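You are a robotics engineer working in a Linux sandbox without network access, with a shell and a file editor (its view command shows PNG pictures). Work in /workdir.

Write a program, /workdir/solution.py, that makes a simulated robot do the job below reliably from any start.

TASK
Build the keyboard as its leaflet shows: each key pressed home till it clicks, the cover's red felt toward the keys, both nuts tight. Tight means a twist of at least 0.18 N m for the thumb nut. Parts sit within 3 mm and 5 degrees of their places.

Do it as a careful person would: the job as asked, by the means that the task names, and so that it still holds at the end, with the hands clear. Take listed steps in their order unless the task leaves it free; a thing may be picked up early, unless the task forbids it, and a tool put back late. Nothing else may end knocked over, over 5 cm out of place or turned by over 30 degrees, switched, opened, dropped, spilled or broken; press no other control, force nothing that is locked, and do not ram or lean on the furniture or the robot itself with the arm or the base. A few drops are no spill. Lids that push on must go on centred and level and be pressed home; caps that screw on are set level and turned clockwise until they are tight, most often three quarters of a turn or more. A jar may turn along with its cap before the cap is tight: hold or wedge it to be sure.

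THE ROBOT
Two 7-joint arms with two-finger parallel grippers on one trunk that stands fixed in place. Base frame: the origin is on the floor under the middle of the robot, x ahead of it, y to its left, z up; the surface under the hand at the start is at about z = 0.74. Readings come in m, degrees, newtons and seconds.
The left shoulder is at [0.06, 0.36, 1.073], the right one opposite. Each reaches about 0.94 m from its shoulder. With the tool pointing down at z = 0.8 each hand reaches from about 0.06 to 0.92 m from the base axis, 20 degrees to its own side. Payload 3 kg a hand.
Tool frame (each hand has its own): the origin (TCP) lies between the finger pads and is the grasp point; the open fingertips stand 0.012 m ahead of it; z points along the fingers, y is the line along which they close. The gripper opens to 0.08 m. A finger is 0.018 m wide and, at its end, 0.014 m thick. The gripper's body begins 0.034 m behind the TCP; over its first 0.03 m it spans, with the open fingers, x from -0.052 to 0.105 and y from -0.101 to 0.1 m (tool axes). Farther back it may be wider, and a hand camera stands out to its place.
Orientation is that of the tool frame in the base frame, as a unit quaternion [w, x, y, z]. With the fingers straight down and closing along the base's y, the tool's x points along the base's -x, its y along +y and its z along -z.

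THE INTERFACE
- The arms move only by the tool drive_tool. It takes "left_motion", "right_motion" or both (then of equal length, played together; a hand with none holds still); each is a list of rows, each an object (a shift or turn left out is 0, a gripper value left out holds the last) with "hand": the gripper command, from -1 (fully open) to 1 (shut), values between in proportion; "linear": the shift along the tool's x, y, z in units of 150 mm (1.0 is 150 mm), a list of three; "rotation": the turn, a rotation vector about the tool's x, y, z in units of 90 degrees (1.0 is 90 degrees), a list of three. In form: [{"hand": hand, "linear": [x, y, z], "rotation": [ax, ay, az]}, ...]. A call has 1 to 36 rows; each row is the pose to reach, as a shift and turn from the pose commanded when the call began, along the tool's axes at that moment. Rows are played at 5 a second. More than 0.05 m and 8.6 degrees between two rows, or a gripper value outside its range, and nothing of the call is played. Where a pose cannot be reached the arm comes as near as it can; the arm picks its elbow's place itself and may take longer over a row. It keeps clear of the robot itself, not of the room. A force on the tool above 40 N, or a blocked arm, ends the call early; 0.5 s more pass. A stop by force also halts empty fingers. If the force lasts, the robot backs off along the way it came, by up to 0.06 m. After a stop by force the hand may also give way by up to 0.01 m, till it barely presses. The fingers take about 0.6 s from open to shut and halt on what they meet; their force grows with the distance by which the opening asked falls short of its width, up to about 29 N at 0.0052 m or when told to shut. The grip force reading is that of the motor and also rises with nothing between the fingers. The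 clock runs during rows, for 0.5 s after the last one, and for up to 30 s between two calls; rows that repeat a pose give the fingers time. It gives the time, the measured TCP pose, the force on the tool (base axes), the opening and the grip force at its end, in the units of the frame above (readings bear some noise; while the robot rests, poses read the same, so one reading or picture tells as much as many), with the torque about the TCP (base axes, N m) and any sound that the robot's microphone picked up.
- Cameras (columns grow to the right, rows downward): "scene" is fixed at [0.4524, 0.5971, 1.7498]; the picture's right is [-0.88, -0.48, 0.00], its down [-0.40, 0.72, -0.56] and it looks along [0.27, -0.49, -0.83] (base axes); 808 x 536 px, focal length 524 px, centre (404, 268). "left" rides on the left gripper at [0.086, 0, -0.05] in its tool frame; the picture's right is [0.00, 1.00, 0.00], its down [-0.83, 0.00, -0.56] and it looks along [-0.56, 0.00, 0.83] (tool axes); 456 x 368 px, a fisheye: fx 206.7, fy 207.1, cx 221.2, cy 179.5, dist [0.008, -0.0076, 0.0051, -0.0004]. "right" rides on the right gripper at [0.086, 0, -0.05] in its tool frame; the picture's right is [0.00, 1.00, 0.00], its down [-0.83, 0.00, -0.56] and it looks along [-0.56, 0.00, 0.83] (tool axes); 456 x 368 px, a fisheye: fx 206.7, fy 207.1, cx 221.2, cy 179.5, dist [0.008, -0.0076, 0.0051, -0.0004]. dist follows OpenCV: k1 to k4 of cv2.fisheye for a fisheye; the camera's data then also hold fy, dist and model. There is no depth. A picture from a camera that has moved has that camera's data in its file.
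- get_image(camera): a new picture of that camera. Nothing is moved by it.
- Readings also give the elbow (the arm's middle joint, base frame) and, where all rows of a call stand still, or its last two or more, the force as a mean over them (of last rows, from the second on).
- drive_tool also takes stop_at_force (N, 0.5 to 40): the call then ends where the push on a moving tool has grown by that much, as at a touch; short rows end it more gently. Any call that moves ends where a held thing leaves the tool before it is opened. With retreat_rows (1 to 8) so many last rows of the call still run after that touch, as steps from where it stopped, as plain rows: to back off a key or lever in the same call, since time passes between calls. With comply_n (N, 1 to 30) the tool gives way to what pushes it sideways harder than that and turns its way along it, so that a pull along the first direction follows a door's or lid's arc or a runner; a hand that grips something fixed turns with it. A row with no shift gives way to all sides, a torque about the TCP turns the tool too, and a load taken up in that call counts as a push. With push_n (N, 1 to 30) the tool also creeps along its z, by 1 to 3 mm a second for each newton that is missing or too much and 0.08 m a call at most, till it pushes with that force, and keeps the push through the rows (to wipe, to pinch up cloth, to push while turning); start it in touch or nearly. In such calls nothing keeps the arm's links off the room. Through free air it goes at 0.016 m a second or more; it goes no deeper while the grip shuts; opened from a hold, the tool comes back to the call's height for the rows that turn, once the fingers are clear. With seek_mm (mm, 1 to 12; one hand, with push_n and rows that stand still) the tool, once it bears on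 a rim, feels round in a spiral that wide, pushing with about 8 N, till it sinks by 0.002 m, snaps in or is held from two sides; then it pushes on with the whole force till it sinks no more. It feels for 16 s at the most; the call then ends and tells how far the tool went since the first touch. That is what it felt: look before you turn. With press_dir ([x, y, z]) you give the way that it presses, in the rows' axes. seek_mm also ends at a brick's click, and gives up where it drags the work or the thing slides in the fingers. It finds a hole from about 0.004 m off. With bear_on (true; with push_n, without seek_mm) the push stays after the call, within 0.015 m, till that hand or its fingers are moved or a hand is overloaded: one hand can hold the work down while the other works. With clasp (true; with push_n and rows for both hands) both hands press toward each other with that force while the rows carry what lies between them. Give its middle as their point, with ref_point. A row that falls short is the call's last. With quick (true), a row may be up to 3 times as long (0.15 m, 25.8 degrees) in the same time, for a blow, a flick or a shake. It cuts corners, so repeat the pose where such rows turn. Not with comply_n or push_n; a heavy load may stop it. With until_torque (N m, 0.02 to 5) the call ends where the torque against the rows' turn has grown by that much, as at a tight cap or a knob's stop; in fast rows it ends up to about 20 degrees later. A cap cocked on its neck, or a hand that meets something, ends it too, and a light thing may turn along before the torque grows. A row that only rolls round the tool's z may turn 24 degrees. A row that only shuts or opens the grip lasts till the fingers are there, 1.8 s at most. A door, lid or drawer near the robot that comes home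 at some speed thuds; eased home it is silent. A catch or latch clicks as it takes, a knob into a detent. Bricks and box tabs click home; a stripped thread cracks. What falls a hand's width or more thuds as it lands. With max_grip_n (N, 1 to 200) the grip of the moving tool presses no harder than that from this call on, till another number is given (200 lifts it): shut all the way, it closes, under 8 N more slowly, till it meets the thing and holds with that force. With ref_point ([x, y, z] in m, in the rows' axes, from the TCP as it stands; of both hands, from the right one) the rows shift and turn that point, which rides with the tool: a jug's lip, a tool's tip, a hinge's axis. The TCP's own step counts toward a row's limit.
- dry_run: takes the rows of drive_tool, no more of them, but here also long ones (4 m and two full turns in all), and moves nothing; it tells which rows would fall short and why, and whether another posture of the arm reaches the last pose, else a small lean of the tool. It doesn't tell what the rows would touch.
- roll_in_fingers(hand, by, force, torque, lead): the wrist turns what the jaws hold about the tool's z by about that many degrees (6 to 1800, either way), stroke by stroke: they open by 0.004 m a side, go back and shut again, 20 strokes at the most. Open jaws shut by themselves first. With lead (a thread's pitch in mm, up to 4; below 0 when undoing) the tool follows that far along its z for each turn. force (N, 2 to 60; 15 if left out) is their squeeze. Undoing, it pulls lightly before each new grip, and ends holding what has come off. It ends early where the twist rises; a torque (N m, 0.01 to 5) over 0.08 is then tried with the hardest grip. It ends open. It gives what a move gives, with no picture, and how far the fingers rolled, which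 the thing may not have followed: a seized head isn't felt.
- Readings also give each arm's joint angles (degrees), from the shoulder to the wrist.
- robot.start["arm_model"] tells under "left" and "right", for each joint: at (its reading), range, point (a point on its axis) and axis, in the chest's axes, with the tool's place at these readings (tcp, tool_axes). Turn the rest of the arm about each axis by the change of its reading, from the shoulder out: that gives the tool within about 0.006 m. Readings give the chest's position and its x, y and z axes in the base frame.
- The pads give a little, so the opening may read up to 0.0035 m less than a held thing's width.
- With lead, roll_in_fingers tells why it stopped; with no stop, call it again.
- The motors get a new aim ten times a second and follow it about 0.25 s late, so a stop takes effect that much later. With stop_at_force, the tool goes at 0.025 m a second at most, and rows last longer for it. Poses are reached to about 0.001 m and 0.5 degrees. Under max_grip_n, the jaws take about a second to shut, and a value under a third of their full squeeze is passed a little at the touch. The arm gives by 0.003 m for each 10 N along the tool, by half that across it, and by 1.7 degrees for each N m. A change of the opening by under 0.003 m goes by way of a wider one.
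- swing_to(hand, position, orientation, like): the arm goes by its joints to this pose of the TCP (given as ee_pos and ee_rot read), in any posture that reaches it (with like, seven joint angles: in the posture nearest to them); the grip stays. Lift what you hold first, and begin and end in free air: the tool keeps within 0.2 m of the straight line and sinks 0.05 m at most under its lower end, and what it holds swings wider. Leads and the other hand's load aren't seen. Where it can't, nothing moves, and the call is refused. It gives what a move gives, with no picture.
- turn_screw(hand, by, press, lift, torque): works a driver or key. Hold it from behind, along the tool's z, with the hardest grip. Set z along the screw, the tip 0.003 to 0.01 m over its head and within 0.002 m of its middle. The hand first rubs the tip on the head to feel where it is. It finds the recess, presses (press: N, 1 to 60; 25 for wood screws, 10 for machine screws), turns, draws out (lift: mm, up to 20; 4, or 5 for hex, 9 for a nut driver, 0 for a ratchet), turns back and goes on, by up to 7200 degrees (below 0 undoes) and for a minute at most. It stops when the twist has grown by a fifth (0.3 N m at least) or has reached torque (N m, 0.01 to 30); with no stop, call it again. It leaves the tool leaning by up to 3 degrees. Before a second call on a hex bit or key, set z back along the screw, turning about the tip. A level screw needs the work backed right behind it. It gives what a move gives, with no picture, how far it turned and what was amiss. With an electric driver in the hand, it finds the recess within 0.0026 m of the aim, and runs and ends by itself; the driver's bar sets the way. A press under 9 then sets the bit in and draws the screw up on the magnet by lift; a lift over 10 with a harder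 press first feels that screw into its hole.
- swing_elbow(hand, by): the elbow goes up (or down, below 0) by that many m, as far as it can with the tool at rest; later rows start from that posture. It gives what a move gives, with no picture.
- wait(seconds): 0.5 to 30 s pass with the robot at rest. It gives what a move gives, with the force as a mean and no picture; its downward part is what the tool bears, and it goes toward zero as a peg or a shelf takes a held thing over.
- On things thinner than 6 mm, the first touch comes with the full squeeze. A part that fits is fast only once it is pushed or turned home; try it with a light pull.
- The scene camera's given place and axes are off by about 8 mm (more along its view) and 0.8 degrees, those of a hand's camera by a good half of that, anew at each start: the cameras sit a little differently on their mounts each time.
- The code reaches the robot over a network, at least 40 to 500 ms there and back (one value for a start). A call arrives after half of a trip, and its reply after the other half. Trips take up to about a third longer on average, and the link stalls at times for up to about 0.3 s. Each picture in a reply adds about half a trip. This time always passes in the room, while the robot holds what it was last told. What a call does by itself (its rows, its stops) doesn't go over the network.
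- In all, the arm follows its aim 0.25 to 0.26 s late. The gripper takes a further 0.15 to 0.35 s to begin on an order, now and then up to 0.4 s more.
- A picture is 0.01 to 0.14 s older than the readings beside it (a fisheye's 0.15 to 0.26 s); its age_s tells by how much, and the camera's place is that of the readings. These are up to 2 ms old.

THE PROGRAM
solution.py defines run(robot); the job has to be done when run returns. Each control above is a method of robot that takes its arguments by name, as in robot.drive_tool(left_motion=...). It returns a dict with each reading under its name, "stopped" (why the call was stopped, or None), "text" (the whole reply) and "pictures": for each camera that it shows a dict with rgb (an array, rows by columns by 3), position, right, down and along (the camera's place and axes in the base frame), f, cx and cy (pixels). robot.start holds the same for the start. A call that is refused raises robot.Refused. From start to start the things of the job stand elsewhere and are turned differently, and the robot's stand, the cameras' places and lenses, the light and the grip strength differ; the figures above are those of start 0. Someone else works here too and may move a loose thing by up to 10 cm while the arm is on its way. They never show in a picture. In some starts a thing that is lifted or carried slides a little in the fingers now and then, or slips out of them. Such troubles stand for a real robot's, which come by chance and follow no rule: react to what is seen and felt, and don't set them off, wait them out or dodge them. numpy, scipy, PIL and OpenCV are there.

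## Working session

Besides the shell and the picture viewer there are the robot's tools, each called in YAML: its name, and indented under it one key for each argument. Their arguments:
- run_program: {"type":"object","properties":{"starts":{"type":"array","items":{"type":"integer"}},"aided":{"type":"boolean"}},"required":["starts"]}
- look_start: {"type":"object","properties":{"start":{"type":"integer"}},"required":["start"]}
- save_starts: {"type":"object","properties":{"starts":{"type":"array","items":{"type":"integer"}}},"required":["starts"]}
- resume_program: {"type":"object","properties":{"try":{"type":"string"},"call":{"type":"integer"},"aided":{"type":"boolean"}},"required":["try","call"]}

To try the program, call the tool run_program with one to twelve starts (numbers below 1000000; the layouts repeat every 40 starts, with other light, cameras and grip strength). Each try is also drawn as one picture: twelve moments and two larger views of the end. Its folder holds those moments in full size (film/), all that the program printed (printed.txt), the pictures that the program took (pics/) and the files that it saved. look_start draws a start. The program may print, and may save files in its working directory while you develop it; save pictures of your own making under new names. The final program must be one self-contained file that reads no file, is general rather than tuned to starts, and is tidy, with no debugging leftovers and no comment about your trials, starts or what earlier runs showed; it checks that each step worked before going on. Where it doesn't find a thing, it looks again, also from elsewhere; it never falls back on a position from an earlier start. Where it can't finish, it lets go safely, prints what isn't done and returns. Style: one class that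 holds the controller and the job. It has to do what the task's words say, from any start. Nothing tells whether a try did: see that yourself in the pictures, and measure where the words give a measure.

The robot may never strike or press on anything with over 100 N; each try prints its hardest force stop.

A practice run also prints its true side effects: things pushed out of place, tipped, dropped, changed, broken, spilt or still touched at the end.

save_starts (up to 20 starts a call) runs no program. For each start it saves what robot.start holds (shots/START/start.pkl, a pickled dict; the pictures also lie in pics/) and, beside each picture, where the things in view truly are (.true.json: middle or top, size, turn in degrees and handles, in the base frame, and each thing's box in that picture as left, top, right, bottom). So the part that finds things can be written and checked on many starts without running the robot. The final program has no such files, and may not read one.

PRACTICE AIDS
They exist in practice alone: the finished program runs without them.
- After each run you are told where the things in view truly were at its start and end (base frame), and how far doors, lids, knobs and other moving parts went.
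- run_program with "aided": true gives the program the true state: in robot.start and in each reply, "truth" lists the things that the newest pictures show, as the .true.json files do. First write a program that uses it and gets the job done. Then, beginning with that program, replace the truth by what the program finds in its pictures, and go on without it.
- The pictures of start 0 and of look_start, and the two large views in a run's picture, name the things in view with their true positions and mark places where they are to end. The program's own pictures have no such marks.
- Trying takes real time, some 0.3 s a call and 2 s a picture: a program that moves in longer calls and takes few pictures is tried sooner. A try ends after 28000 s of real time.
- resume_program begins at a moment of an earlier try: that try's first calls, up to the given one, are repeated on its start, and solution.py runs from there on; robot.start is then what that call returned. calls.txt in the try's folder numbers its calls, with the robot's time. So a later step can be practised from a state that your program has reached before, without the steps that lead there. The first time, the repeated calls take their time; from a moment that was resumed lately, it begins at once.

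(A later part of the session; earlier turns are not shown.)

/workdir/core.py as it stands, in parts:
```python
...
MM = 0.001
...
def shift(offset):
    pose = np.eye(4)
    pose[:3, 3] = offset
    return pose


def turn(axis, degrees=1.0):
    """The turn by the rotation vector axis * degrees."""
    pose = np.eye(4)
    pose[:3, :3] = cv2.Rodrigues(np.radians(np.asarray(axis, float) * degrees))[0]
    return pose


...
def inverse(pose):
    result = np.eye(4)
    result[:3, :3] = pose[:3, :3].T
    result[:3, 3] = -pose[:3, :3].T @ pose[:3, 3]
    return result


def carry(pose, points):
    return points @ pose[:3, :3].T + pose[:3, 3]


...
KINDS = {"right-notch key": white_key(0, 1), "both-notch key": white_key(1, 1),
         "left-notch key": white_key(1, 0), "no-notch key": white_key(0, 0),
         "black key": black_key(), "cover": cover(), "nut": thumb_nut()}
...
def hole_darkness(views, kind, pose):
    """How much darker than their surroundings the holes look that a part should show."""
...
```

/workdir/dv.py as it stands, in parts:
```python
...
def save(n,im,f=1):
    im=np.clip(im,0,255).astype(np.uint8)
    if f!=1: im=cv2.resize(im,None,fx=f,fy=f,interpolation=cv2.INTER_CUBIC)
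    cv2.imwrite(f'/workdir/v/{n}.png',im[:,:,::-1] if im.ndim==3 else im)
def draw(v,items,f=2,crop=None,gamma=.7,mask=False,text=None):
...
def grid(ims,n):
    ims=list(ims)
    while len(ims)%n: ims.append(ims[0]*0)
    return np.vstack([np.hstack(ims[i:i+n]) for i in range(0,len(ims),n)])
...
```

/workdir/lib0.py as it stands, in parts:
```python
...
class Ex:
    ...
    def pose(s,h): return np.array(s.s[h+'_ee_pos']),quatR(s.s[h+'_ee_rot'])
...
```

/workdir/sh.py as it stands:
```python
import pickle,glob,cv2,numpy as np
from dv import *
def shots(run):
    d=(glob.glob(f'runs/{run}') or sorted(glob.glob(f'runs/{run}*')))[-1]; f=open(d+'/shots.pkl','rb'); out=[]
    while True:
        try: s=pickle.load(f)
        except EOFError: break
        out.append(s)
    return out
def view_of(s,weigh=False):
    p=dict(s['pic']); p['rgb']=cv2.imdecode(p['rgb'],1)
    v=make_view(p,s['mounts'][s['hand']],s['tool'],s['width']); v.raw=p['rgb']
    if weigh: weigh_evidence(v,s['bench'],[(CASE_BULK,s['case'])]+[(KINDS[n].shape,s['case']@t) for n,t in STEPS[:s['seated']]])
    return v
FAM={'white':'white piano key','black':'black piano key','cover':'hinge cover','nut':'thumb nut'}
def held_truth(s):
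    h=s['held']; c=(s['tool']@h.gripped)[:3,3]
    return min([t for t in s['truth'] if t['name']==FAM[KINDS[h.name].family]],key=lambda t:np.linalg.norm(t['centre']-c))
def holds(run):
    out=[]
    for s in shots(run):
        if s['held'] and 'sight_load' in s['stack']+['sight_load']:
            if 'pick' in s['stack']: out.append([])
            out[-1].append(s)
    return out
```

View /workdir/v/a.png

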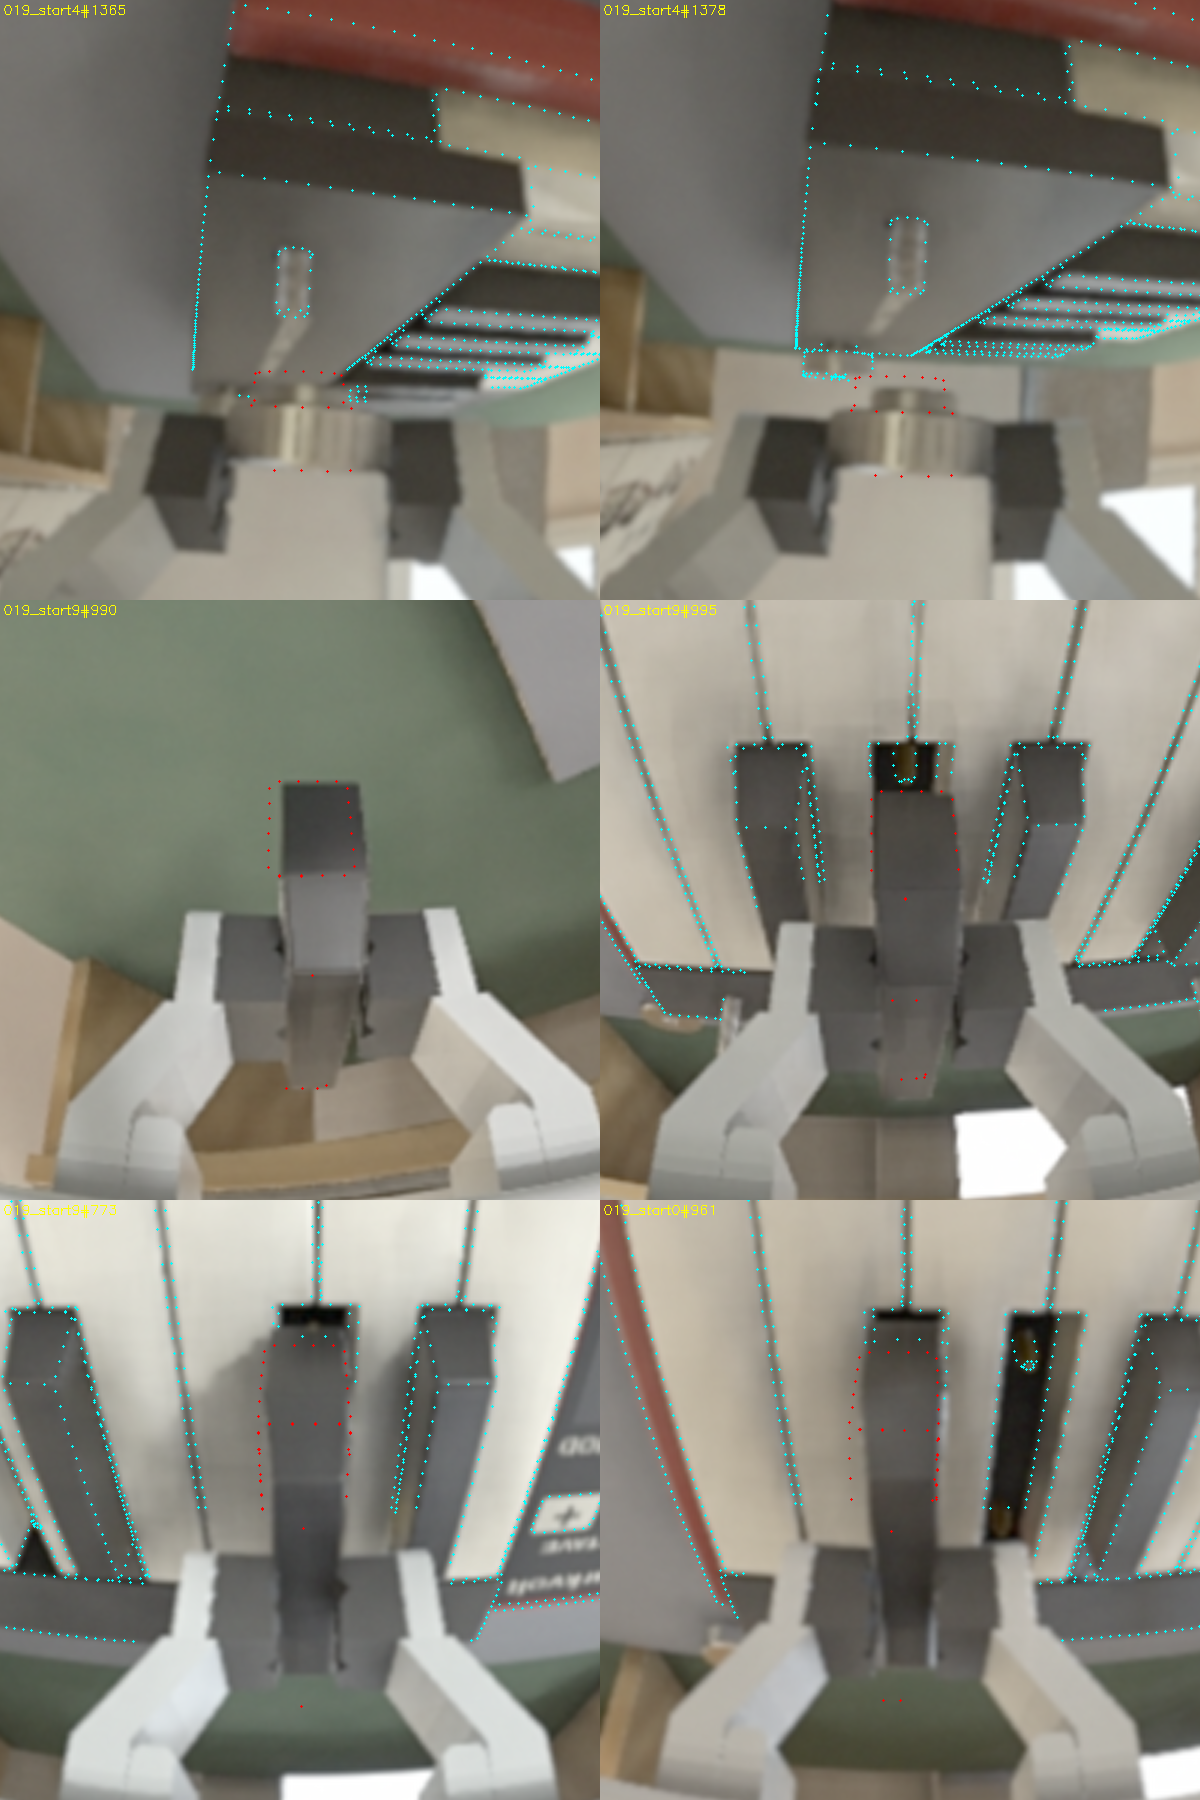

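```bash
cd /workdir && cat > w3.py <<'E'
from sh import *
S=shots('019_start2'); ims=[]
P=shift(np.array([399,95.5,800])*MM)@turn(np.array([110.4,-29.7,110.2])); K=KINDS['both-notch key']
for s in S:
    if 440<s['n']<=463:
        v=view_of(s,True); Q=P@turn(X,180)
        eye=carry(inverse(P),v.pose[:3,3])
        print(s['n'],np.round(eye*1000),[round(hole_darkness([v],K,T),2) for T in (P,Q)])
        ims.append(draw(v,[(K.shape,P)],f=3,crop=(P[:3,3],80),text=str(s['n'])))
save('a',grid(ims,3))
E
python3 w3.py; cat h3.py | head -40
```

```text
446 [139. -96. -57.] [0.0, 0.0]
450 [147. -88.  39.] [0.0, 0.0]
454 [147.  91.  -6.] [0.0, 0.0]
458 [147. -96.  -9.] [0.0, 0.0]
463 [151.  -3.  15.] [0.0, 0.0]
from sh import *
rows=[]
for r in (0,2,4,6,8,9,11,18,28):
    S=shots(f'017_start{r}'); g=None
    for s in S:
        h=s['held']
        if not h: g=None; continue
        if 'pick' in s['stack'] and g is None: g=h.gripped.copy(); first=True
        if g is None or KINDS[h.name].family not in('black','white'): continue
        if KINDS[h.name].family=='white' and s['n']%3: continue
        v=view_of(s); shape=KINDS[h.name].shape; axes=v.tool[:3,:3]; before=v.tool@g
        t=min([t for t in s['truth'] if t['name']==FAM[KINDS[h.name].family]],key=lambda t:np.linalg.norm(t['centre']-before[:3,3]))
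        err=np.linalg.norm(t['centre']-before[:3,3])*1000; dt=abs(angle(before[:3,2],Z)-t['tilt']); dt=min(dt,abs(180-angle(before[:3,2],Z)-t['tilt']))
        firm=fit([v],shape,before,(1.5,.5,.4,.4,.4,.25),(5,4,3,2,1.5),axes=axes); f=support([v],shape,firm)[0]
        slide=g[:3,0]*[1,0,1] if abs(g[1,0])<.5 else X; best=(-9,0,0,0)
        for d,sw in itertools.product((0,3,-3,7,-7,12,-12),(0,6,-6)):
            p=fit([v],shape,v.tool@shift(d*MM*slide)@turn(Y,sw)@g,(3,.5,2,.5,3,.4),(5,4,3,2,1.5),axes=axes); a,b=gap(p,before)
            best=max(best,(support([v],shape,p)[0]-a/.4-b/400,a*1000,b,np.linalg.norm(t['centre']-p[:3,3])*1000))
        dy=(inverse(v.tool)@firm)[1,3]-g[1,3]
        rows.append((KINDS[h.name].family,r,s['n'],s['hand'],err,dt,f,best[0]-f,*best[1:],dy*1000))
pickle.dump(rows,open('h3.pkl','wb'))
for fam in('black','white'):
    R=[x for x in rows if x[0]==fam]; ok=[x for x in R if x[4]<2.7 and x[5]<2.5]; bad=[x for x in R if x not in ok]
    print(fam,len(ok),'firm q',np.quantile([x[6] for x in ok],[0,.05,.5]),'margin q',np.quantile([x[7] for x in ok],[.5,.8,.9,.95,.99,1]))
    print(' bad',*[f"{x[1]}#{x[2]} e{x[4]:.0f} t{x[5]:.0f} f{x[6]:.2f} m{x[7]:.2f} r{x[10]:.0f};" for x in bad[::max(1,len(bad)//22)]])
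for r in (0,2,4,6,11,28): print(r,[(fam[0]+h[0],np.round(np.quantile(d,[.1,.5,.9]),1).tolist()) for fam in('black','white') for h in SIDE for d in [[x[11] for x in rows if x[:2]==(fam,r) and x[3]==h and x[4]<2.7]] if len(d)>3])
```

View /workdir/v/a.png

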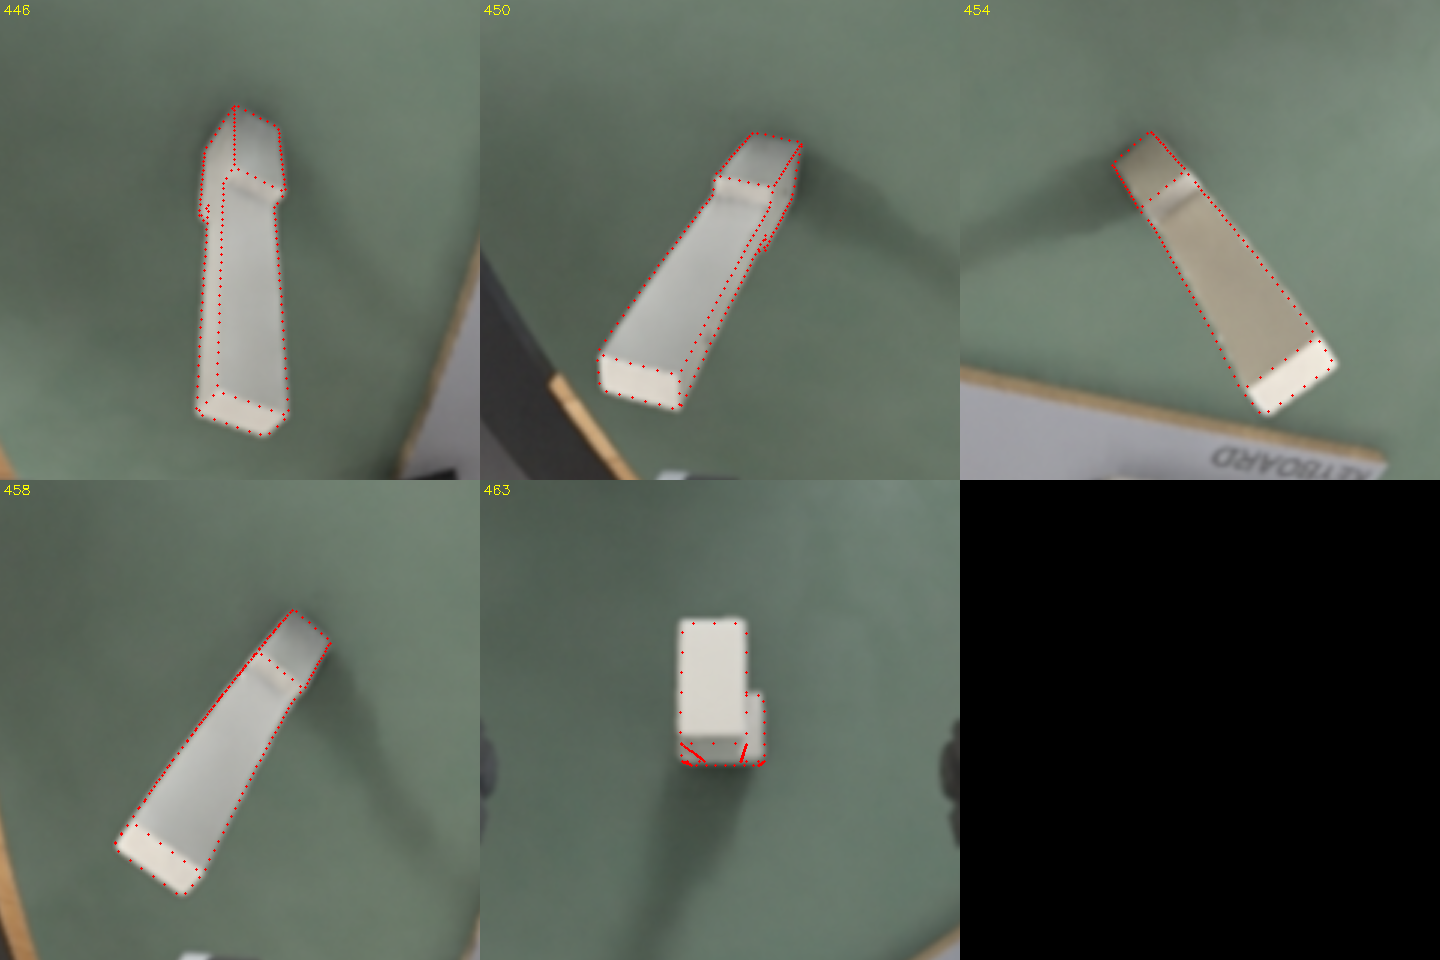

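```bash
cd /workdir; wc -l src/*.py; cat src/i_job.py
```

```text
    24 src/a_head.py
   159 src/b_geom.py
   120 src/c_kit.py
   175 src/d_view.py
    79 src/e_case.py
   293 src/f_find.py
    82 src/f_perch.py
   168 src/g_reach.py
   335 src/h_plan.py
   834 src/i_job.py
  2269 total


# ---------------------------------------------------------------- the controller and the job

PARKED = {hand: shift([0.38, 0.48 * side, 1.0]) @ POINTING_DOWN for hand, side in SIDE.items()}
# How far above its seat a part first meets the case, and from where down its pins, slot or studs guide it.
ENTRY = {"white": (9.4 * MM, 7.8 * MM), "black": (18 * MM, 16 * MM), "cover": (21 * MM, 14 * MM), "nut": (11 * MM, 7.5 * MM)}
SEARCH_STEPS = np.array([(0, 0, 0), (0, 0, 0), (1.2, 0, 0), (-1.2, 0, 0), (0, 0.9, 0), (0, -0.9, 0)]) * MM
SLOT_STEPS = np.array([(0, 0, 0), (0, 0, 0), (0, 0.9, 0), (0, -0.9, 0)]) * MM
BLACK_NOSE = np.array([-38.3, 0, -15]) * MM
THREAD_PITCH, THREAD_TURNS, TIGHT = 0.9 * MM, 6.5, 0.28
SURVEY_OFFSETS = ((0, 0), (50, 70), (-50, -70), (60, -40), (-30, 45))


class Setback(Exception):
    """Something did not go as planned; the step may be tried again."""


class Surprise(Setback):
    """A setback that was only seen: the hands have not touched anything."""


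class Builder:
    """Drives the robot and keeps track of the case, the loose parts and the steps that are done."""

    def __init__(self, robot):
        self.robot, self.state = robot, robot.start
        self.mounts = {hand: np.eye(4) for hand in SIDE}
        self.bench = self.anchor = self.case = self.ground = None
        self.loose, self.seated, self.lost_at, self.doubted, self.misses = [], [], [], [], []
        self.held = self.dropped = None
        self.unlatched, self.clicked = 0, False
        self.survey_offsets = itertools.cycle(SURVEY_OFFSETS)

    # ------------------------------------------------------------ readings and plain moves

    def tool(self, hand):
        w, x, y, z = self.state[f"{hand}_ee_rot"]
        pose = shift(self.state[f"{hand}_ee_pos"])
        pose[:3, :3] = Rotation.from_quat([x, y, z, w]).as_matrix()
        return pose

    def width(self, hand):
        return self.state[f"{hand}_width"]

    def rows(self, hand, poses):
        steps = inverse(self.tool(hand)) @ np.array(poses)
        return [{"linear": (step[:3, 3] / 0.15).tolist(), "rotation": (turn_of(step) / 90).tolist()} for step in steps]

    def command(self, control, **arguments):
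        """Calls one of the robot's controls and heeds what it heard and felt; says whether it was stopped early."""
        try:
            self.state = control(**arguments)
        except self.robot.Refused as refusal:
            raise Setback(f"the robot refused a move ({refusal})") from None
        heard, held = str(self.state.get("heard")), self.held
        self.unlatched = max(self.unlatched + heard.count("pop") - heard.count("snap"), 0)
        self.clicked |= "snap" in heard
        if held and self.width(held.hand) < held.width - 3.5 * MM:
            self.lost_at.append(self.tool(held.hand)[:3, 3])
            self.held, self.dropped = None, held.name
            raise Setback(f"the {held.name} left the fingers")
        return bool(self.state.get("stopped"))

    def drive(self, hand, rows, **options):
        return self.command(self.robot.drive_tool, **{f"{hand}_motion": rows}, **options)

    def open_to(self, hand, opening, **options):
        self.drive(hand, [{"hand": float(np.clip(1 - 2 * opening / OPEN, -1, 1))}], **options)

    def glide(self, hand, target):
        """Moves through free air, starting and ending softly."""
        path = way_points(hand, self.tool(hand), target)
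        degrees = sum(gap(a, b)[1] for a, b in zip(path, path[1:]))
        for end in (path[len(path) // 2], target) if degrees > 165 else (target,):
            distance, turned = gap(self.tool(hand), end)
            shares = np.linspace(0, 1, 2 + int(1.5 * max(distance / 0.07, turned / 17, 0.7)))[1:]
            rows = self.rows(hand, between(hand, self.tool(hand), end, shares ** 2 * (3 - 2 * shares)))
            if self.drive(hand, rows + rows[-1:] * 3, quick=True):
                raise Setback(f"the {hand} arm was stopped on its way")
        if np.greater(gap(self.tool(hand), target), (12 * MM, 5)).any():
            raise Setback(f"the {hand} arm fell short")

    def align(self, hand, target, tolerance):
        """Takes out what is left between the tool and a near pose."""
        for _ in range(4):
            distance, degrees = gap(self.tool(hand), target)
            if distance < tolerance and degrees < tolerance / MM:
                return
            share = 0.7 if distance < 2 * MM else 1
            self.drive(hand, self.rows(hand, between(hand, self.tool(hand), target, [share] * 2)))

    def feel(self, hand, offset, force, pace=2.5 * MM, slow_for=15 * MM):
        """Shifts the tool, the last part slowly, and stops at a touch; says whether it touched."""
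        length = np.linalg.norm(offset)
        fast = max(length - slow_for, 0)
        marks = np.concatenate([np.linspace(0, fast, 1 + int(np.ceil(fast / (5 * MM))))[1:],
                                np.linspace(fast, length, 2 + int((length - fast) / pace))[1:], [length]])
        poses = [shift(unit(offset) * mark) @ self.tool(hand) for mark in marks]
        return self.drive(hand, self.rows(hand, poses), stop_at_force=force)

    def ease(self, hand, target, pace):
        """Moves the tool slowly to a near pose and stops at a light touch; says whether it touched."""
        distance, degrees = gap(self.tool(hand), target)
        shares = np.linspace(0, 1, 2 + min(int(max(distance, degrees * MM) / pace), 33))[1:]
        return self.drive(hand, self.rows(hand, between(hand, self.tool(hand), target, [*shares, 1])), stop_at_force=3)

    def rise(self, hand, offset):
        """Takes the tool straight away from where it worked."""
        self.glide(hand, shift(offset) @ self.tool(hand))

    def can_follow(self, hand, corners):
        """Whether the arm can go through the given poses from where it is."""
        poses = [self.tool(hand)]
        for corner in corners:
            poses += list(between(hand, poses[-1], corner, (0.25, 0.5, 0.75, 1)))
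        rows, last = self.rows(hand, poses[1:]), np.zeros(3)
        for row in rows:
            rotation = np.array(row["rotation"])
            last = min(rotation, rotation - 4 * unit(rotation), key=lambda r: np.linalg.norm(r - last))
            row["rotation"] = last.tolist()
        try:
            return f"{hand} hand would fall short" not in self.robot.dry_run(**{f"{hand}_motion": rows})
        except self.robot.Refused:
            return False

    def route(self, hand, start, target, chart):
        load = carry(self.held.pose, KINDS[self.held.name].shape.points) if self.held and self.held.hand == hand else None
        return find_route(chart, hand, start, target, self.width(hand), load)

    def travel(self, hand, target):
        """Brings the tool to a pose by a way that is clear of all that is known."""
        self.clear_other(hand)
        corners = self.route(hand, self.tool(hand), target, self.chart())
        if corners is None:
            raise Setback(f"no free way for the {hand} hand")
        for corner in corners:
            self.glide(hand, corner)

    def park(self, hand):
        if gap(self.tool(hand), PARKED[hand])[0] > 0.02:
            for corner in self.route(hand, self.tool(hand), PARKED[hand], self.chart()) or [
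                    shift([-0.05, 0, 0.08]) @ self.tool(hand), PARKED[hand]]:
                self.glide(hand, corner)

    def clear_other(self, hand):
        self.park("left" if hand == "right" else "right")

    # ------------------------------------------------------------ what is where

    def built(self):
        """The solids of the case and of what is already in it."""
        return [(CASE, self.case)] + [(KINDS[name].shape, self.case @ seat) for name, seat in self.seated]

    def assembly(self):
        """The same as one solid, in the axes of the case."""
        return assembled([(CASE, np.eye(4))] + [(KINDS[name].shape, seat) for name, seat in self.seated])

    def bulk(self):
        return [(CASE_BULK, self.case)] + self.built()[1:]

    def others(self, without=None):
        return [(KINDS[part.name].shape, part.pose) for part in self.loose if part is not without]

    def solids(self, without=None):
        return self.built() + [(BOARD, self.bench)] + self.others(without)

    def blockers(self, point, without=None):
        near = [(shape, pose) for shape, pose in self.others(without) if np.linalg.norm(pose[:3, 3] - point) < 0.15]
        return self.bulk() + [(STAND, self.bench)] + near

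    def chart(self, without=None, steps=None):
        """The heights of all things but one, with the given steps taken as done."""
        members = [(FURNITURE, self.bench), (CASE_BULK, self.case)]
        members += [(KINDS[name].shape, self.case @ seat) for name, seat in (self.seated if steps is None else steps)]
        unsure = [pose[:3, 3] for pose in self.doubted] if any(self.missing().values()) else []
        return make_chart(draw_heights(members + self.others(without)), self.bench, unsure)

    def missing(self):
        """How many parts of each family are neither in place nor known to lie anywhere."""
        names = [name for name, _ in self.seated] + [part.name for part in self.loose]
        return {family: sum(name in NAMES[family] for name, _ in STEPS) - sum(name in NAMES[family] for name in names)
                for family in FOOTPRINTS}

    # ------------------------------------------------------------ looking

    def photograph(self, hand):
        """Takes a picture once the arm has come to rest."""
        for _ in range(4):
            before = self.tool(hand)
            self.command(self.robot.wait, seconds=0.5)
            if np.less(gap(before, self.tool(hand)), (0.6 * MM, 0.2)).all():
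                break
        picture = self.robot.get_image(camera=hand)["pictures"][hand]
        return make_view(picture, self.mounts[hand], self.tool(hand), self.width(hand))

    def look(self, hands, point, toward, distance, yaw=None):
        """Takes a picture of a point from about a direction, with the hand that does it best; or None."""
        chart, options = self.chart(), []
        for hand in hands:
            idle = gap(self.tool(hand), PARKED[hand])[0] < 0.02
            options += [(cost + idle, hand, tool) for cost, tool in itertools.islice(
                view_options(chart, hand, self.tool(hand), point, toward, distance, yaw), 12)]
        for _, hand, tool in sorted(options, key=lambda option: option[0]):
            corners = self.route(hand, self.tool(hand), tool, chart)
            self.clear_other(hand)
            if corners and self.can_follow(hand, corners):
                for corner in corners:
                    self.glide(hand, corner)
                if self.width(hand) < OPEN - 4 * MM:
                    self.open_to(hand, OPEN)
                return self.photograph(hand)
        return None

    def find_case(self):
        """Finds the case, and with it how each camera really sits on its hand."""
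        middle, spots = np.array([0.7, 0, CASE_Z]), []
        for offset in (0, 0.08, -0.08, 0.16):
            for hand in SIDE:
                spots.append(spot_case(self.photograph(hand), middle, 0.16, 0.3))
            best = max(spots, key=lambda spot: spot.score)
            if best.score > 0.3:
                break
            for hand, side in SIDE.items():
                self.glide(hand, shift([0.48 + offset, 0.22 * side, 1.0]) @ POINTING_DOWN)
        self.bench = self.case = best.pose
        sightings = []
        for hand, side in SIDE.items():
            for yaw, distance in ((0, 0.19), (-80 * side, 0.17), (-35 * side, 0.21), (30 * side, 0.2)):
                if sum(sighting[0] == hand for sighting in sightings) < 3:
                    view = self.look([hand], carry(self.case, 20 * MM * Y), turn(Z, yaw)[:3, :3] @ [-0.45, 0, 1], distance, yaw)
                    borne, pose = sight_case(view, self.case) if view else (0, None)
                    if borne > 0.42:
                        sightings.append((hand, view.given, inverse(view.pose) @ pose))
        if {sighting[0] for sighting in sightings} != set(SIDE):
            raise Setback("the case was not found")
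        self.case, self.mounts = solve_mounts(sightings, self.case)
        self.bench = self.anchor = self.case
        self.ground = draw_heights([(BOARD, self.bench)])

    def check_case(self):
        """Looks at the case with a free hand, and finds it again if it has been moved."""
        hands = [hand for hand in SIDE if not self.held or hand != self.held.hand]
        views = self.weighed([self.look(hands, carry(self.case, 20 * MM * Y), [-0.6, side, 1], 0.21) for side in (0.3, -0.3)])
        borne, pose = resight_case(views, self.assembly(), self.case) if views else (0, None)
        if borne > 0.42:
            self.case = self.anchor = pose

    def weighed(self, views):
        """The views that could be taken, each with its evidence of loose parts."""
        views = [view for view in views if view]
        for view in views:
            weigh_evidence(view, self.bench, self.bulk())
        return views

    def finds(self, views, grid, wanted, without=None):
        known = [part for part in self.loose if part is not without]
        found = search(views, grid, self.ground, self.bulk() + [(STAND, self.bench)], known, wanted) if views else []
        return [part for part in found if part.borne > 0.8 * SURE[KINDS[part.name].family]
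                or all(gap(part.pose, pose)[0] > 10 * MM for pose in self.doubted)]

    def survey(self):
        """Looks over the whole table for the parts that are missing, from other places each time."""
        views, offset = [], next(self.survey_offsets)
        for hand, side in SIDE.items():
            for x, y in ((50, 85), (50, 250), (50, 410), (-185, 410), (-185, 250), (-185, 85)):
                point = carry(self.bench, np.array([x + offset[0], 20 + side * y + offset[1], -14]) * MM)
                views.append(self.look([hand], point, [-0.45, 0, 1], 0.23, yaw=0))
        grid = carry(self.bench, plan_grid(np.array([-0.07, 0.02, 0]), 0.33, 0.58, 2 * MM))
        self.take_in(self.finds(self.weighed(views), grid, self.missing()))

    def search_case(self):
        """Looks for the dropped part on the case."""
        middle = carry(self.case, np.array([10, 20, 15]) * MM)
        views = self.weighed([self.look(SIDE, middle + 0.06 * np.multiply(toward, [0, 1, 0]), toward, 0.17)
                              for toward in ([-0.6, 0.3, 1], [0.25, 0.5, 1], [-0.6, -0.3, 1], [0.25, -0.5, 1])])
        part = views and find_perched(views, self.dropped, middle, 0.15, 0.2, self.solids())
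        if part:
            self.loose.append(part)

    def look_for_missing(self, rounds):
< truncated lines 294-561 >
... target = shift(((self.tool(hand) - tipped)[:3, 3] @ rearward + 1.5 * MM) * rearward) @ target
            if self.sink(hand, shift(max(lift, 14 * MM) * Z) @ target) and lift < 13 * MM:
                self.sink(hand, shift(lift * Z) @ target)

    def aim(self, seat, hover):
        """Looks at the held part over its seat; gives the tool's pose that would put it there."""
        held, hand = self.held, self.held.hand
        for _ in range(2):
            self.sight_seat(self.sight_load())
            part = inverse(self.case) @ self.tool(hand) @ held.pose
            target = self.case @ seat @ turn(Z, heading(part[:3, 0]) if held.name == "nut" else 0) @ inverse(held.pose)
            if np.less(gap(self.tool(hand), hover @ target), (5 * MM, 3)).all():
                break
            self.glide(hand, hover @ target)
        return target

    def lower_in(self, seat):
        """Lowers the held part into its place as far as the fingers can go; gives how far above its seat it then is."""
        held, hand, black = self.held, self.held.hand, self.held.name == "black key"
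        entry, caught = ENTRY[KINDS[held.name].family]
        hover = shift(max(entry + 9 * MM, 24 * MM) * Z)
        self.travel(hand, hover @ self.seat_pose(seat))
        for step in SLOT_STEPS if black else SEARCH_STEPS:
            target = self.aim(shift(step) @ seat, hover)
            lift = release_height(self.chart(), target[None], held.width)[0]
            if lift > caught + 0.4 * MM:
                raise Setback(f"the {held.name} sits too deep in the fingers")
            if black:
                self.slot_in(hand, target, lift)
            else:
                self.align(hand, hover @ target, 1.5 * MM)
                self.drop_in(hand, target, lift)
            if step.any() and held.name in ("nut", "cover") and self.tool(hand)[2, 3] - target[2, 3] > caught:
                self.drive(hand, [{}] * 2, push_n=6, seek_mm=3, press_dir=(-self.tool(hand)[2, :3]).tolist())
            height = self.tool(hand)[2, 3] - target[2, 3]
            if height < max(lift + 0.4 * MM, caught) and gap(self.tool(hand), target)[1] < 2.5:
                return height
            if not black and 0.8 * MM < height - entry < 4 * MM:
                held.gripped = shift((entry - height) * self.tool(hand)[2, :3]) @ held.pose
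            self.rise(hand, max(hover[2, 3] - height, 0) * Z)
            self.glide(hand, hover @ target)
        raise Setback(f"the {held.name} does not go into its place")

    def press(self, name, seat, force):
        """Presses a part down with the shut fingers; gives how far above its seat it stays."""
        chart, options = self.chart(), []
        top = KINDS[name].shape.corners[:, 2].max()
        places = ((0, -4), (-30, -4), (-38, 0)) if KINDS[name].family == "white" else ((0, 0),)
        for (rank, place), yaw, pitch, hand in itertools.product(enumerate(places), (0, 180, 90, -90), PITCHES[:9], SIDE):
            tip = np.array([9 * np.sign(-pitch), 0, 12.4]) * MM
            tool = (self.case @ seat @ shift([place[0] * MM, place[1] * MM, top]) @ turn(Z, yaw)
                    @ POINTING_DOWN @ turn(Y, pitch) @ shift(-tip))
            distance, degrees = gap(tool, self.tool(hand))
            options.append((arm_strain(hand, tool[None])[0] + abs(pitch) / 16 + 2 * rank + 3 * (yaw % 180 > 0)
                            + distance / 0.15 + degrees / 90, hand, tool))
        for cost, hand, tool in sorted(options, key=lambda option: option[0]):
            if cost < np.inf and room(chart, (shift(2 * MM * Z) @ tool)[None], 0)[0] > 0.5 * MM:
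                self.open_to(hand, 0)
                self.travel(hand, shift(16 * MM * Z) @ tool)
                touched = self.feel(hand, -(19 + 0.4 * force) * MM * Z, force, pace=1.2 * MM, slow_for=12 * MM)
                height = self.tool(hand)[2, 3] - tool[2, 3]
                self.rise(hand, 30 * MM * Z)
                return height if touched else -np.inf
        raise Setback(f"no way to press the {name}")

    def press_home(self, part, seat):
        """Presses a part that lies on its seat, and makes sure that it is all the way down."""
        part.inspected, height = False, self.press(part.name, seat, 7)
        if HOME < height < 4 * MM:
            height = self.press(part.name, seat, 15)
        if abs(height) > HOME:
            part.pose = shift(np.clip(height, 0, 12 * MM) * Z) @ self.case @ seat
            raise Setback(f"the {part.name} is not home")
        if part.name == "no-notch key" and not self.clicked:
            self.press(part.name, seat, 15)
        if part.name == "no-notch key" and not self.clicked:
            part.pose, part.inspected = self.case @ seat @ turn(Z, 180), True
            raise Setback(f"the {part.name} does not click this way round")
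        self.forget(part)

    def latch_keys(self):
        """Presses the keys again, the latest first, while one has not clicked or has popped up again."""
        for name, seat in self.seated[::-1]:
            if self.unlatched and name.endswith("key"):
                self.press(name, seat, 15)
        if self.unlatched:
            print("A key is down but was not heard to click.")
        self.unlatched = 0

    def turning_range(self, hand, axis):
        """How far the tool can go round a stud from where it is: clockwise and back, in degrees."""
        chart, tool, limits = self.chart(), self.tool(hand), []
        for way in (-1, 1):
            spins = way * np.arange(0, 331, 10)
            tools = np.array([shift(axis) @ turn(Z, spin) @ shift(-axis) @ tool for spin in spins])
            good = (arm_strain(hand, tools) < np.inf) & (room(chart, tools, 34 * MM) > 0) & (abs(wrist_roll(hand, tools)) < 125)
            limits.append(spins[max(np.argmin(np.append(good[1:], False)), 0)])
        return limits

    def swing(self, hand, axis, degrees, pace, lead=0.0, **options):
        """Turns the tool about an upright axis, pace degrees a row; says whether it was stopped."""
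        spins = np.linspace(0, degrees, 2 + int(abs(degrees) / pace))[1:]
        poses = [shift(axis + lead * spin / 360 * Z) @ turn(Z, spin) @ shift(-axis) @ self.tool(hand) for spin in spins]
        return self.drive(hand, self.rows(hand, poses + poses[-1:]), **options)

    def screw_down(self, seat, travel):
        """Turns the held nut clockwise, stroke by stroke, till it is tight; it has about travel to go down.

        It is run down with a light grip, and tightened with a firm one till the twist stops three strokes in a row.
        """
        hand, axis = self.held.hand, (self.case @ seat)[:3, 3]
        start, opening = self.tool(hand), self.held.width + 9 * MM
        low, high = self.turning_range(hand, axis)
        high = min(high, max(low + 180, 0))
        low, spin, turned, firm, stops = max(low, high - 180), 0, 0, False, 0
        if high - low < 20:
            self.rise(hand, 30 * MM * Z)
            raise Setback("there is no room to turn the nut with this grip")
        self.open_to(hand, 0, max_grip_n=12)
        while True:
            before = self.tool(hand)
            if firm:
                growth = max(TIGHT - self.state[f"{hand}_moment"][2], 0.1)
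                stopped = self.swing(hand, axis, max(low - spin, -100), 3, until_torque=growth)
            else:
                stopped = self.swing(hand, axis, low - spin, 16, THREAD_PITCH, quick=True, until_torque=0.1)
            stroke = (upright_yaw(before) - upright_yaw(self.tool(hand)) + 10) % 360 - 10
            turned, stops = turned + stroke, stops + 1 if firm and stopped else 0
            firm = stopped or turned > THREAD_TURNS * 360
            if self.held:
                part = self.let_go(9 * MM, self.case @ seat, perched=True)
            else:
                self.open_to(hand, opening)
            if stops == 3 or turned > 2 * THREAD_TURNS * 360:
                self.rise(hand, 30 * MM * Z)
                if stops < 3:
                    raise Setback("the nut does not get tight")
                return part
            self.swing(hand, axis, high - spin + stroke, 22, quick=True)
            spin, sunk = high, min(THREAD_PITCH * turned / 360, travel)
            self.align(hand, shift(axis - sunk * Z) @ turn(Z, spin) @ shift(-axis) @ start, 0.9 * MM)
            self.open_to(hand, 0, max_grip_n=200 if firm else 12)

    def install(self, name, seat):
        """Puts the held part in its place and makes sure that it is home."""
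        hand, height = self.held.hand, self.lower_in(seat)
        if name == "nut":
            part = self.screw_down(seat, height)
        else:
            part = self.let_go(RELEASE, self.case @ seat, perched=True)
            self.rise(hand, 18 * MM * Z)
        self.press_home(part, seat)

    def finish_in_place(self, part, seat):
        """Brings a part home that already lies over its pins or its stud."""
        if part.name == "nut":
            move = self.choose_move(part, seat)
            if move is None or move.goal is not None:
                raise Setback("no way to grip the nut on its stud")
            self.grip(part, move)
            part = self.screw_down(seat, max(part.pose[2, 3] - (self.case @ seat)[2, 3], 0))
        self.press_home(part, seat)

    # ------------------------------------------------------------ the job

    def next_part(self, name):
        """The loose part that is most likely of the named kind, looked at closely."""
        def doubt(part):
            margin = part.score - part.rivals[name].score if name in part.rivals else 0.3 * (part.name != name)
            return (not part.perched, margin * (1 if part.inspected else 0.2) + 0.001 * (part.name != name),
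                    np.linalg.norm(part.pose[:3, 3] - self.case[:3, 3]))

        while True:
            parts = [part for part in self.loose if KINDS[part.name].family == KINDS[name].family]
            if not parts or (self.dropped and self.missing()[KINDS[self.dropped].family] > 0):
                raise Surprise(f"a {name} is missing")
            part = min(parts, key=doubt)
            if part.inspected:
                part.name, part.pose = name, part.rivals[name].pose if part.name != name else part.pose
                return part
            self.inspect(part)

    def hemmed_in(self):
        """The parts on the case, and those behind it that could not be fetched once the keys before them are in."""
        found = []
        for part in self.loose:
            if part.perched or carry(inverse(self.case), part.pose[:3, 3])[0] > 0.08:
                index = max(i for i, (name, _) in enumerate(STEPS) if name == part.name)
                scene = Record(chart=self.chart(part, STEPS[:index]), thorough=False)
                if part.perched or not any(good_moves(scene, part.name, part.pose, self.case @ STEPS[index][1])):
                    found.append((part, self.case @ STEPS[index][1]))
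        return found

    def back_off(self, hand):
        """Takes a hand away from what it is close to, and sets a twisted arm straight."""
        chart, ways = self.chart(), (Z, unit(Z - self.case[:3, 0]), unit(0.2 * Z - self.case[:3, 0]))
        tools = np.array([shift(length * MM * way) @ self.tool(hand) for length in (0, 40, 80, 130) for way in ways])
        clear = np.flatnonzero(room(chart, tools, self.width(hand)) > 12 * MM)
        if len(clear) and clear[0]:
            self.glide(hand, tools[clear[0]])
        if abs(self.state[f"{hand}_joint angles"][4]) > 110:
            self.rise(hand, np.array([-0.08, 0, 0.12]))
            self.command(self.robot.swing_to, hand=hand, position=PARKED[hand][:3, 3].tolist(),
                         orientation=[0, 0, 1, 0], like=self.robot.start[f"{hand}_joint angles"])

    def recover(self, setback):
        """Gets back to a state from which the job can go on, with both hands empty."""
        for attempt in range(4):
            print(f"Setback: {setback}")
            try:
                if not attempt and not isinstance(setback, Surprise):
                    for hand in SIDE:
                        self.back_off(hand)
                    self.check_case()
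                if self.held and attempt < 2:
                    self.put_aside()
                elif self.held:
                    hand = self.held.hand
                    self.feel(hand, -0.12 * Z, 3)
                    self.let_go(10 * MM, self.tool(hand) @ self.held.pose, perched=True)
                for hand in SIDE:
                    self.back_off(hand)
                return self.look_for_missing(rounds=1)
            except Setback as another:
                setback = another

    def make_room(self):
        """Brings the parts that are hard to get at into the open while the case is still empty."""
        for attempt in range(14):
            parts = self.hemmed_in()
            if not parts:
                return
            part, seat = parts[attempt // 3 % len(parts)]
            try:
                if not part.inspected:
                    self.inspect(part)
                self.carry_on(part, seat, direct=False)
                if any(other is part for other in self.loose):
                    self.inspect(part)
            except Setback as setback:
                self.recover(setback)

    def lies_over(self, part, seat):
        offset = inverse(self.case @ seat) @ part.pose
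        if part.name == "nut":
            return np.linalg.norm(offset[:2, 3]) < 3 * MM and angle(offset[:3, 2], Z) < 10
        return np.less(gap(offset, np.eye(4)), (5 * MM, 3)).all()

    def do_step(self, name, seat):
        self.unlatched, self.clicked, tries_in_place = int(name.endswith("key")), False, 0
        for _ in range(20):
            try:
                part = self.next_part(name)
                tries_in_place = (tries_in_place + 1) % 3 if self.lies_over(part, seat) else 0
                if tries_in_place:
                    self.finish_in_place(part, seat)
                elif self.carry_on(part, self.case @ seat):
                    self.install(name, seat)
                else:
                    continue
                self.seated.append((name, seat))
                self.dropped = None
                return
            except Setback as setback:
                self.recover(setback)
        raise Setback(f"gave up on the {name}")

    def build(self):
        try:
            self.find_case()
            self.look_for_missing(rounds=3)
            self.make_room()
            for name, seat in STEPS:
                self.do_step(name, seat)
                self.latch_keys()
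        except Setback as setback:
            print(f"Stopped: {setback}. Not done: {', '.join(name for name, _ in STEPS[len(self.seated):])}.")
        for hand in SIDE:
            try:
                self.park(hand)
            except Setback as setback:
                print(f"Setback: {setback}")


def run(robot):
    Builder(robot).build()
```

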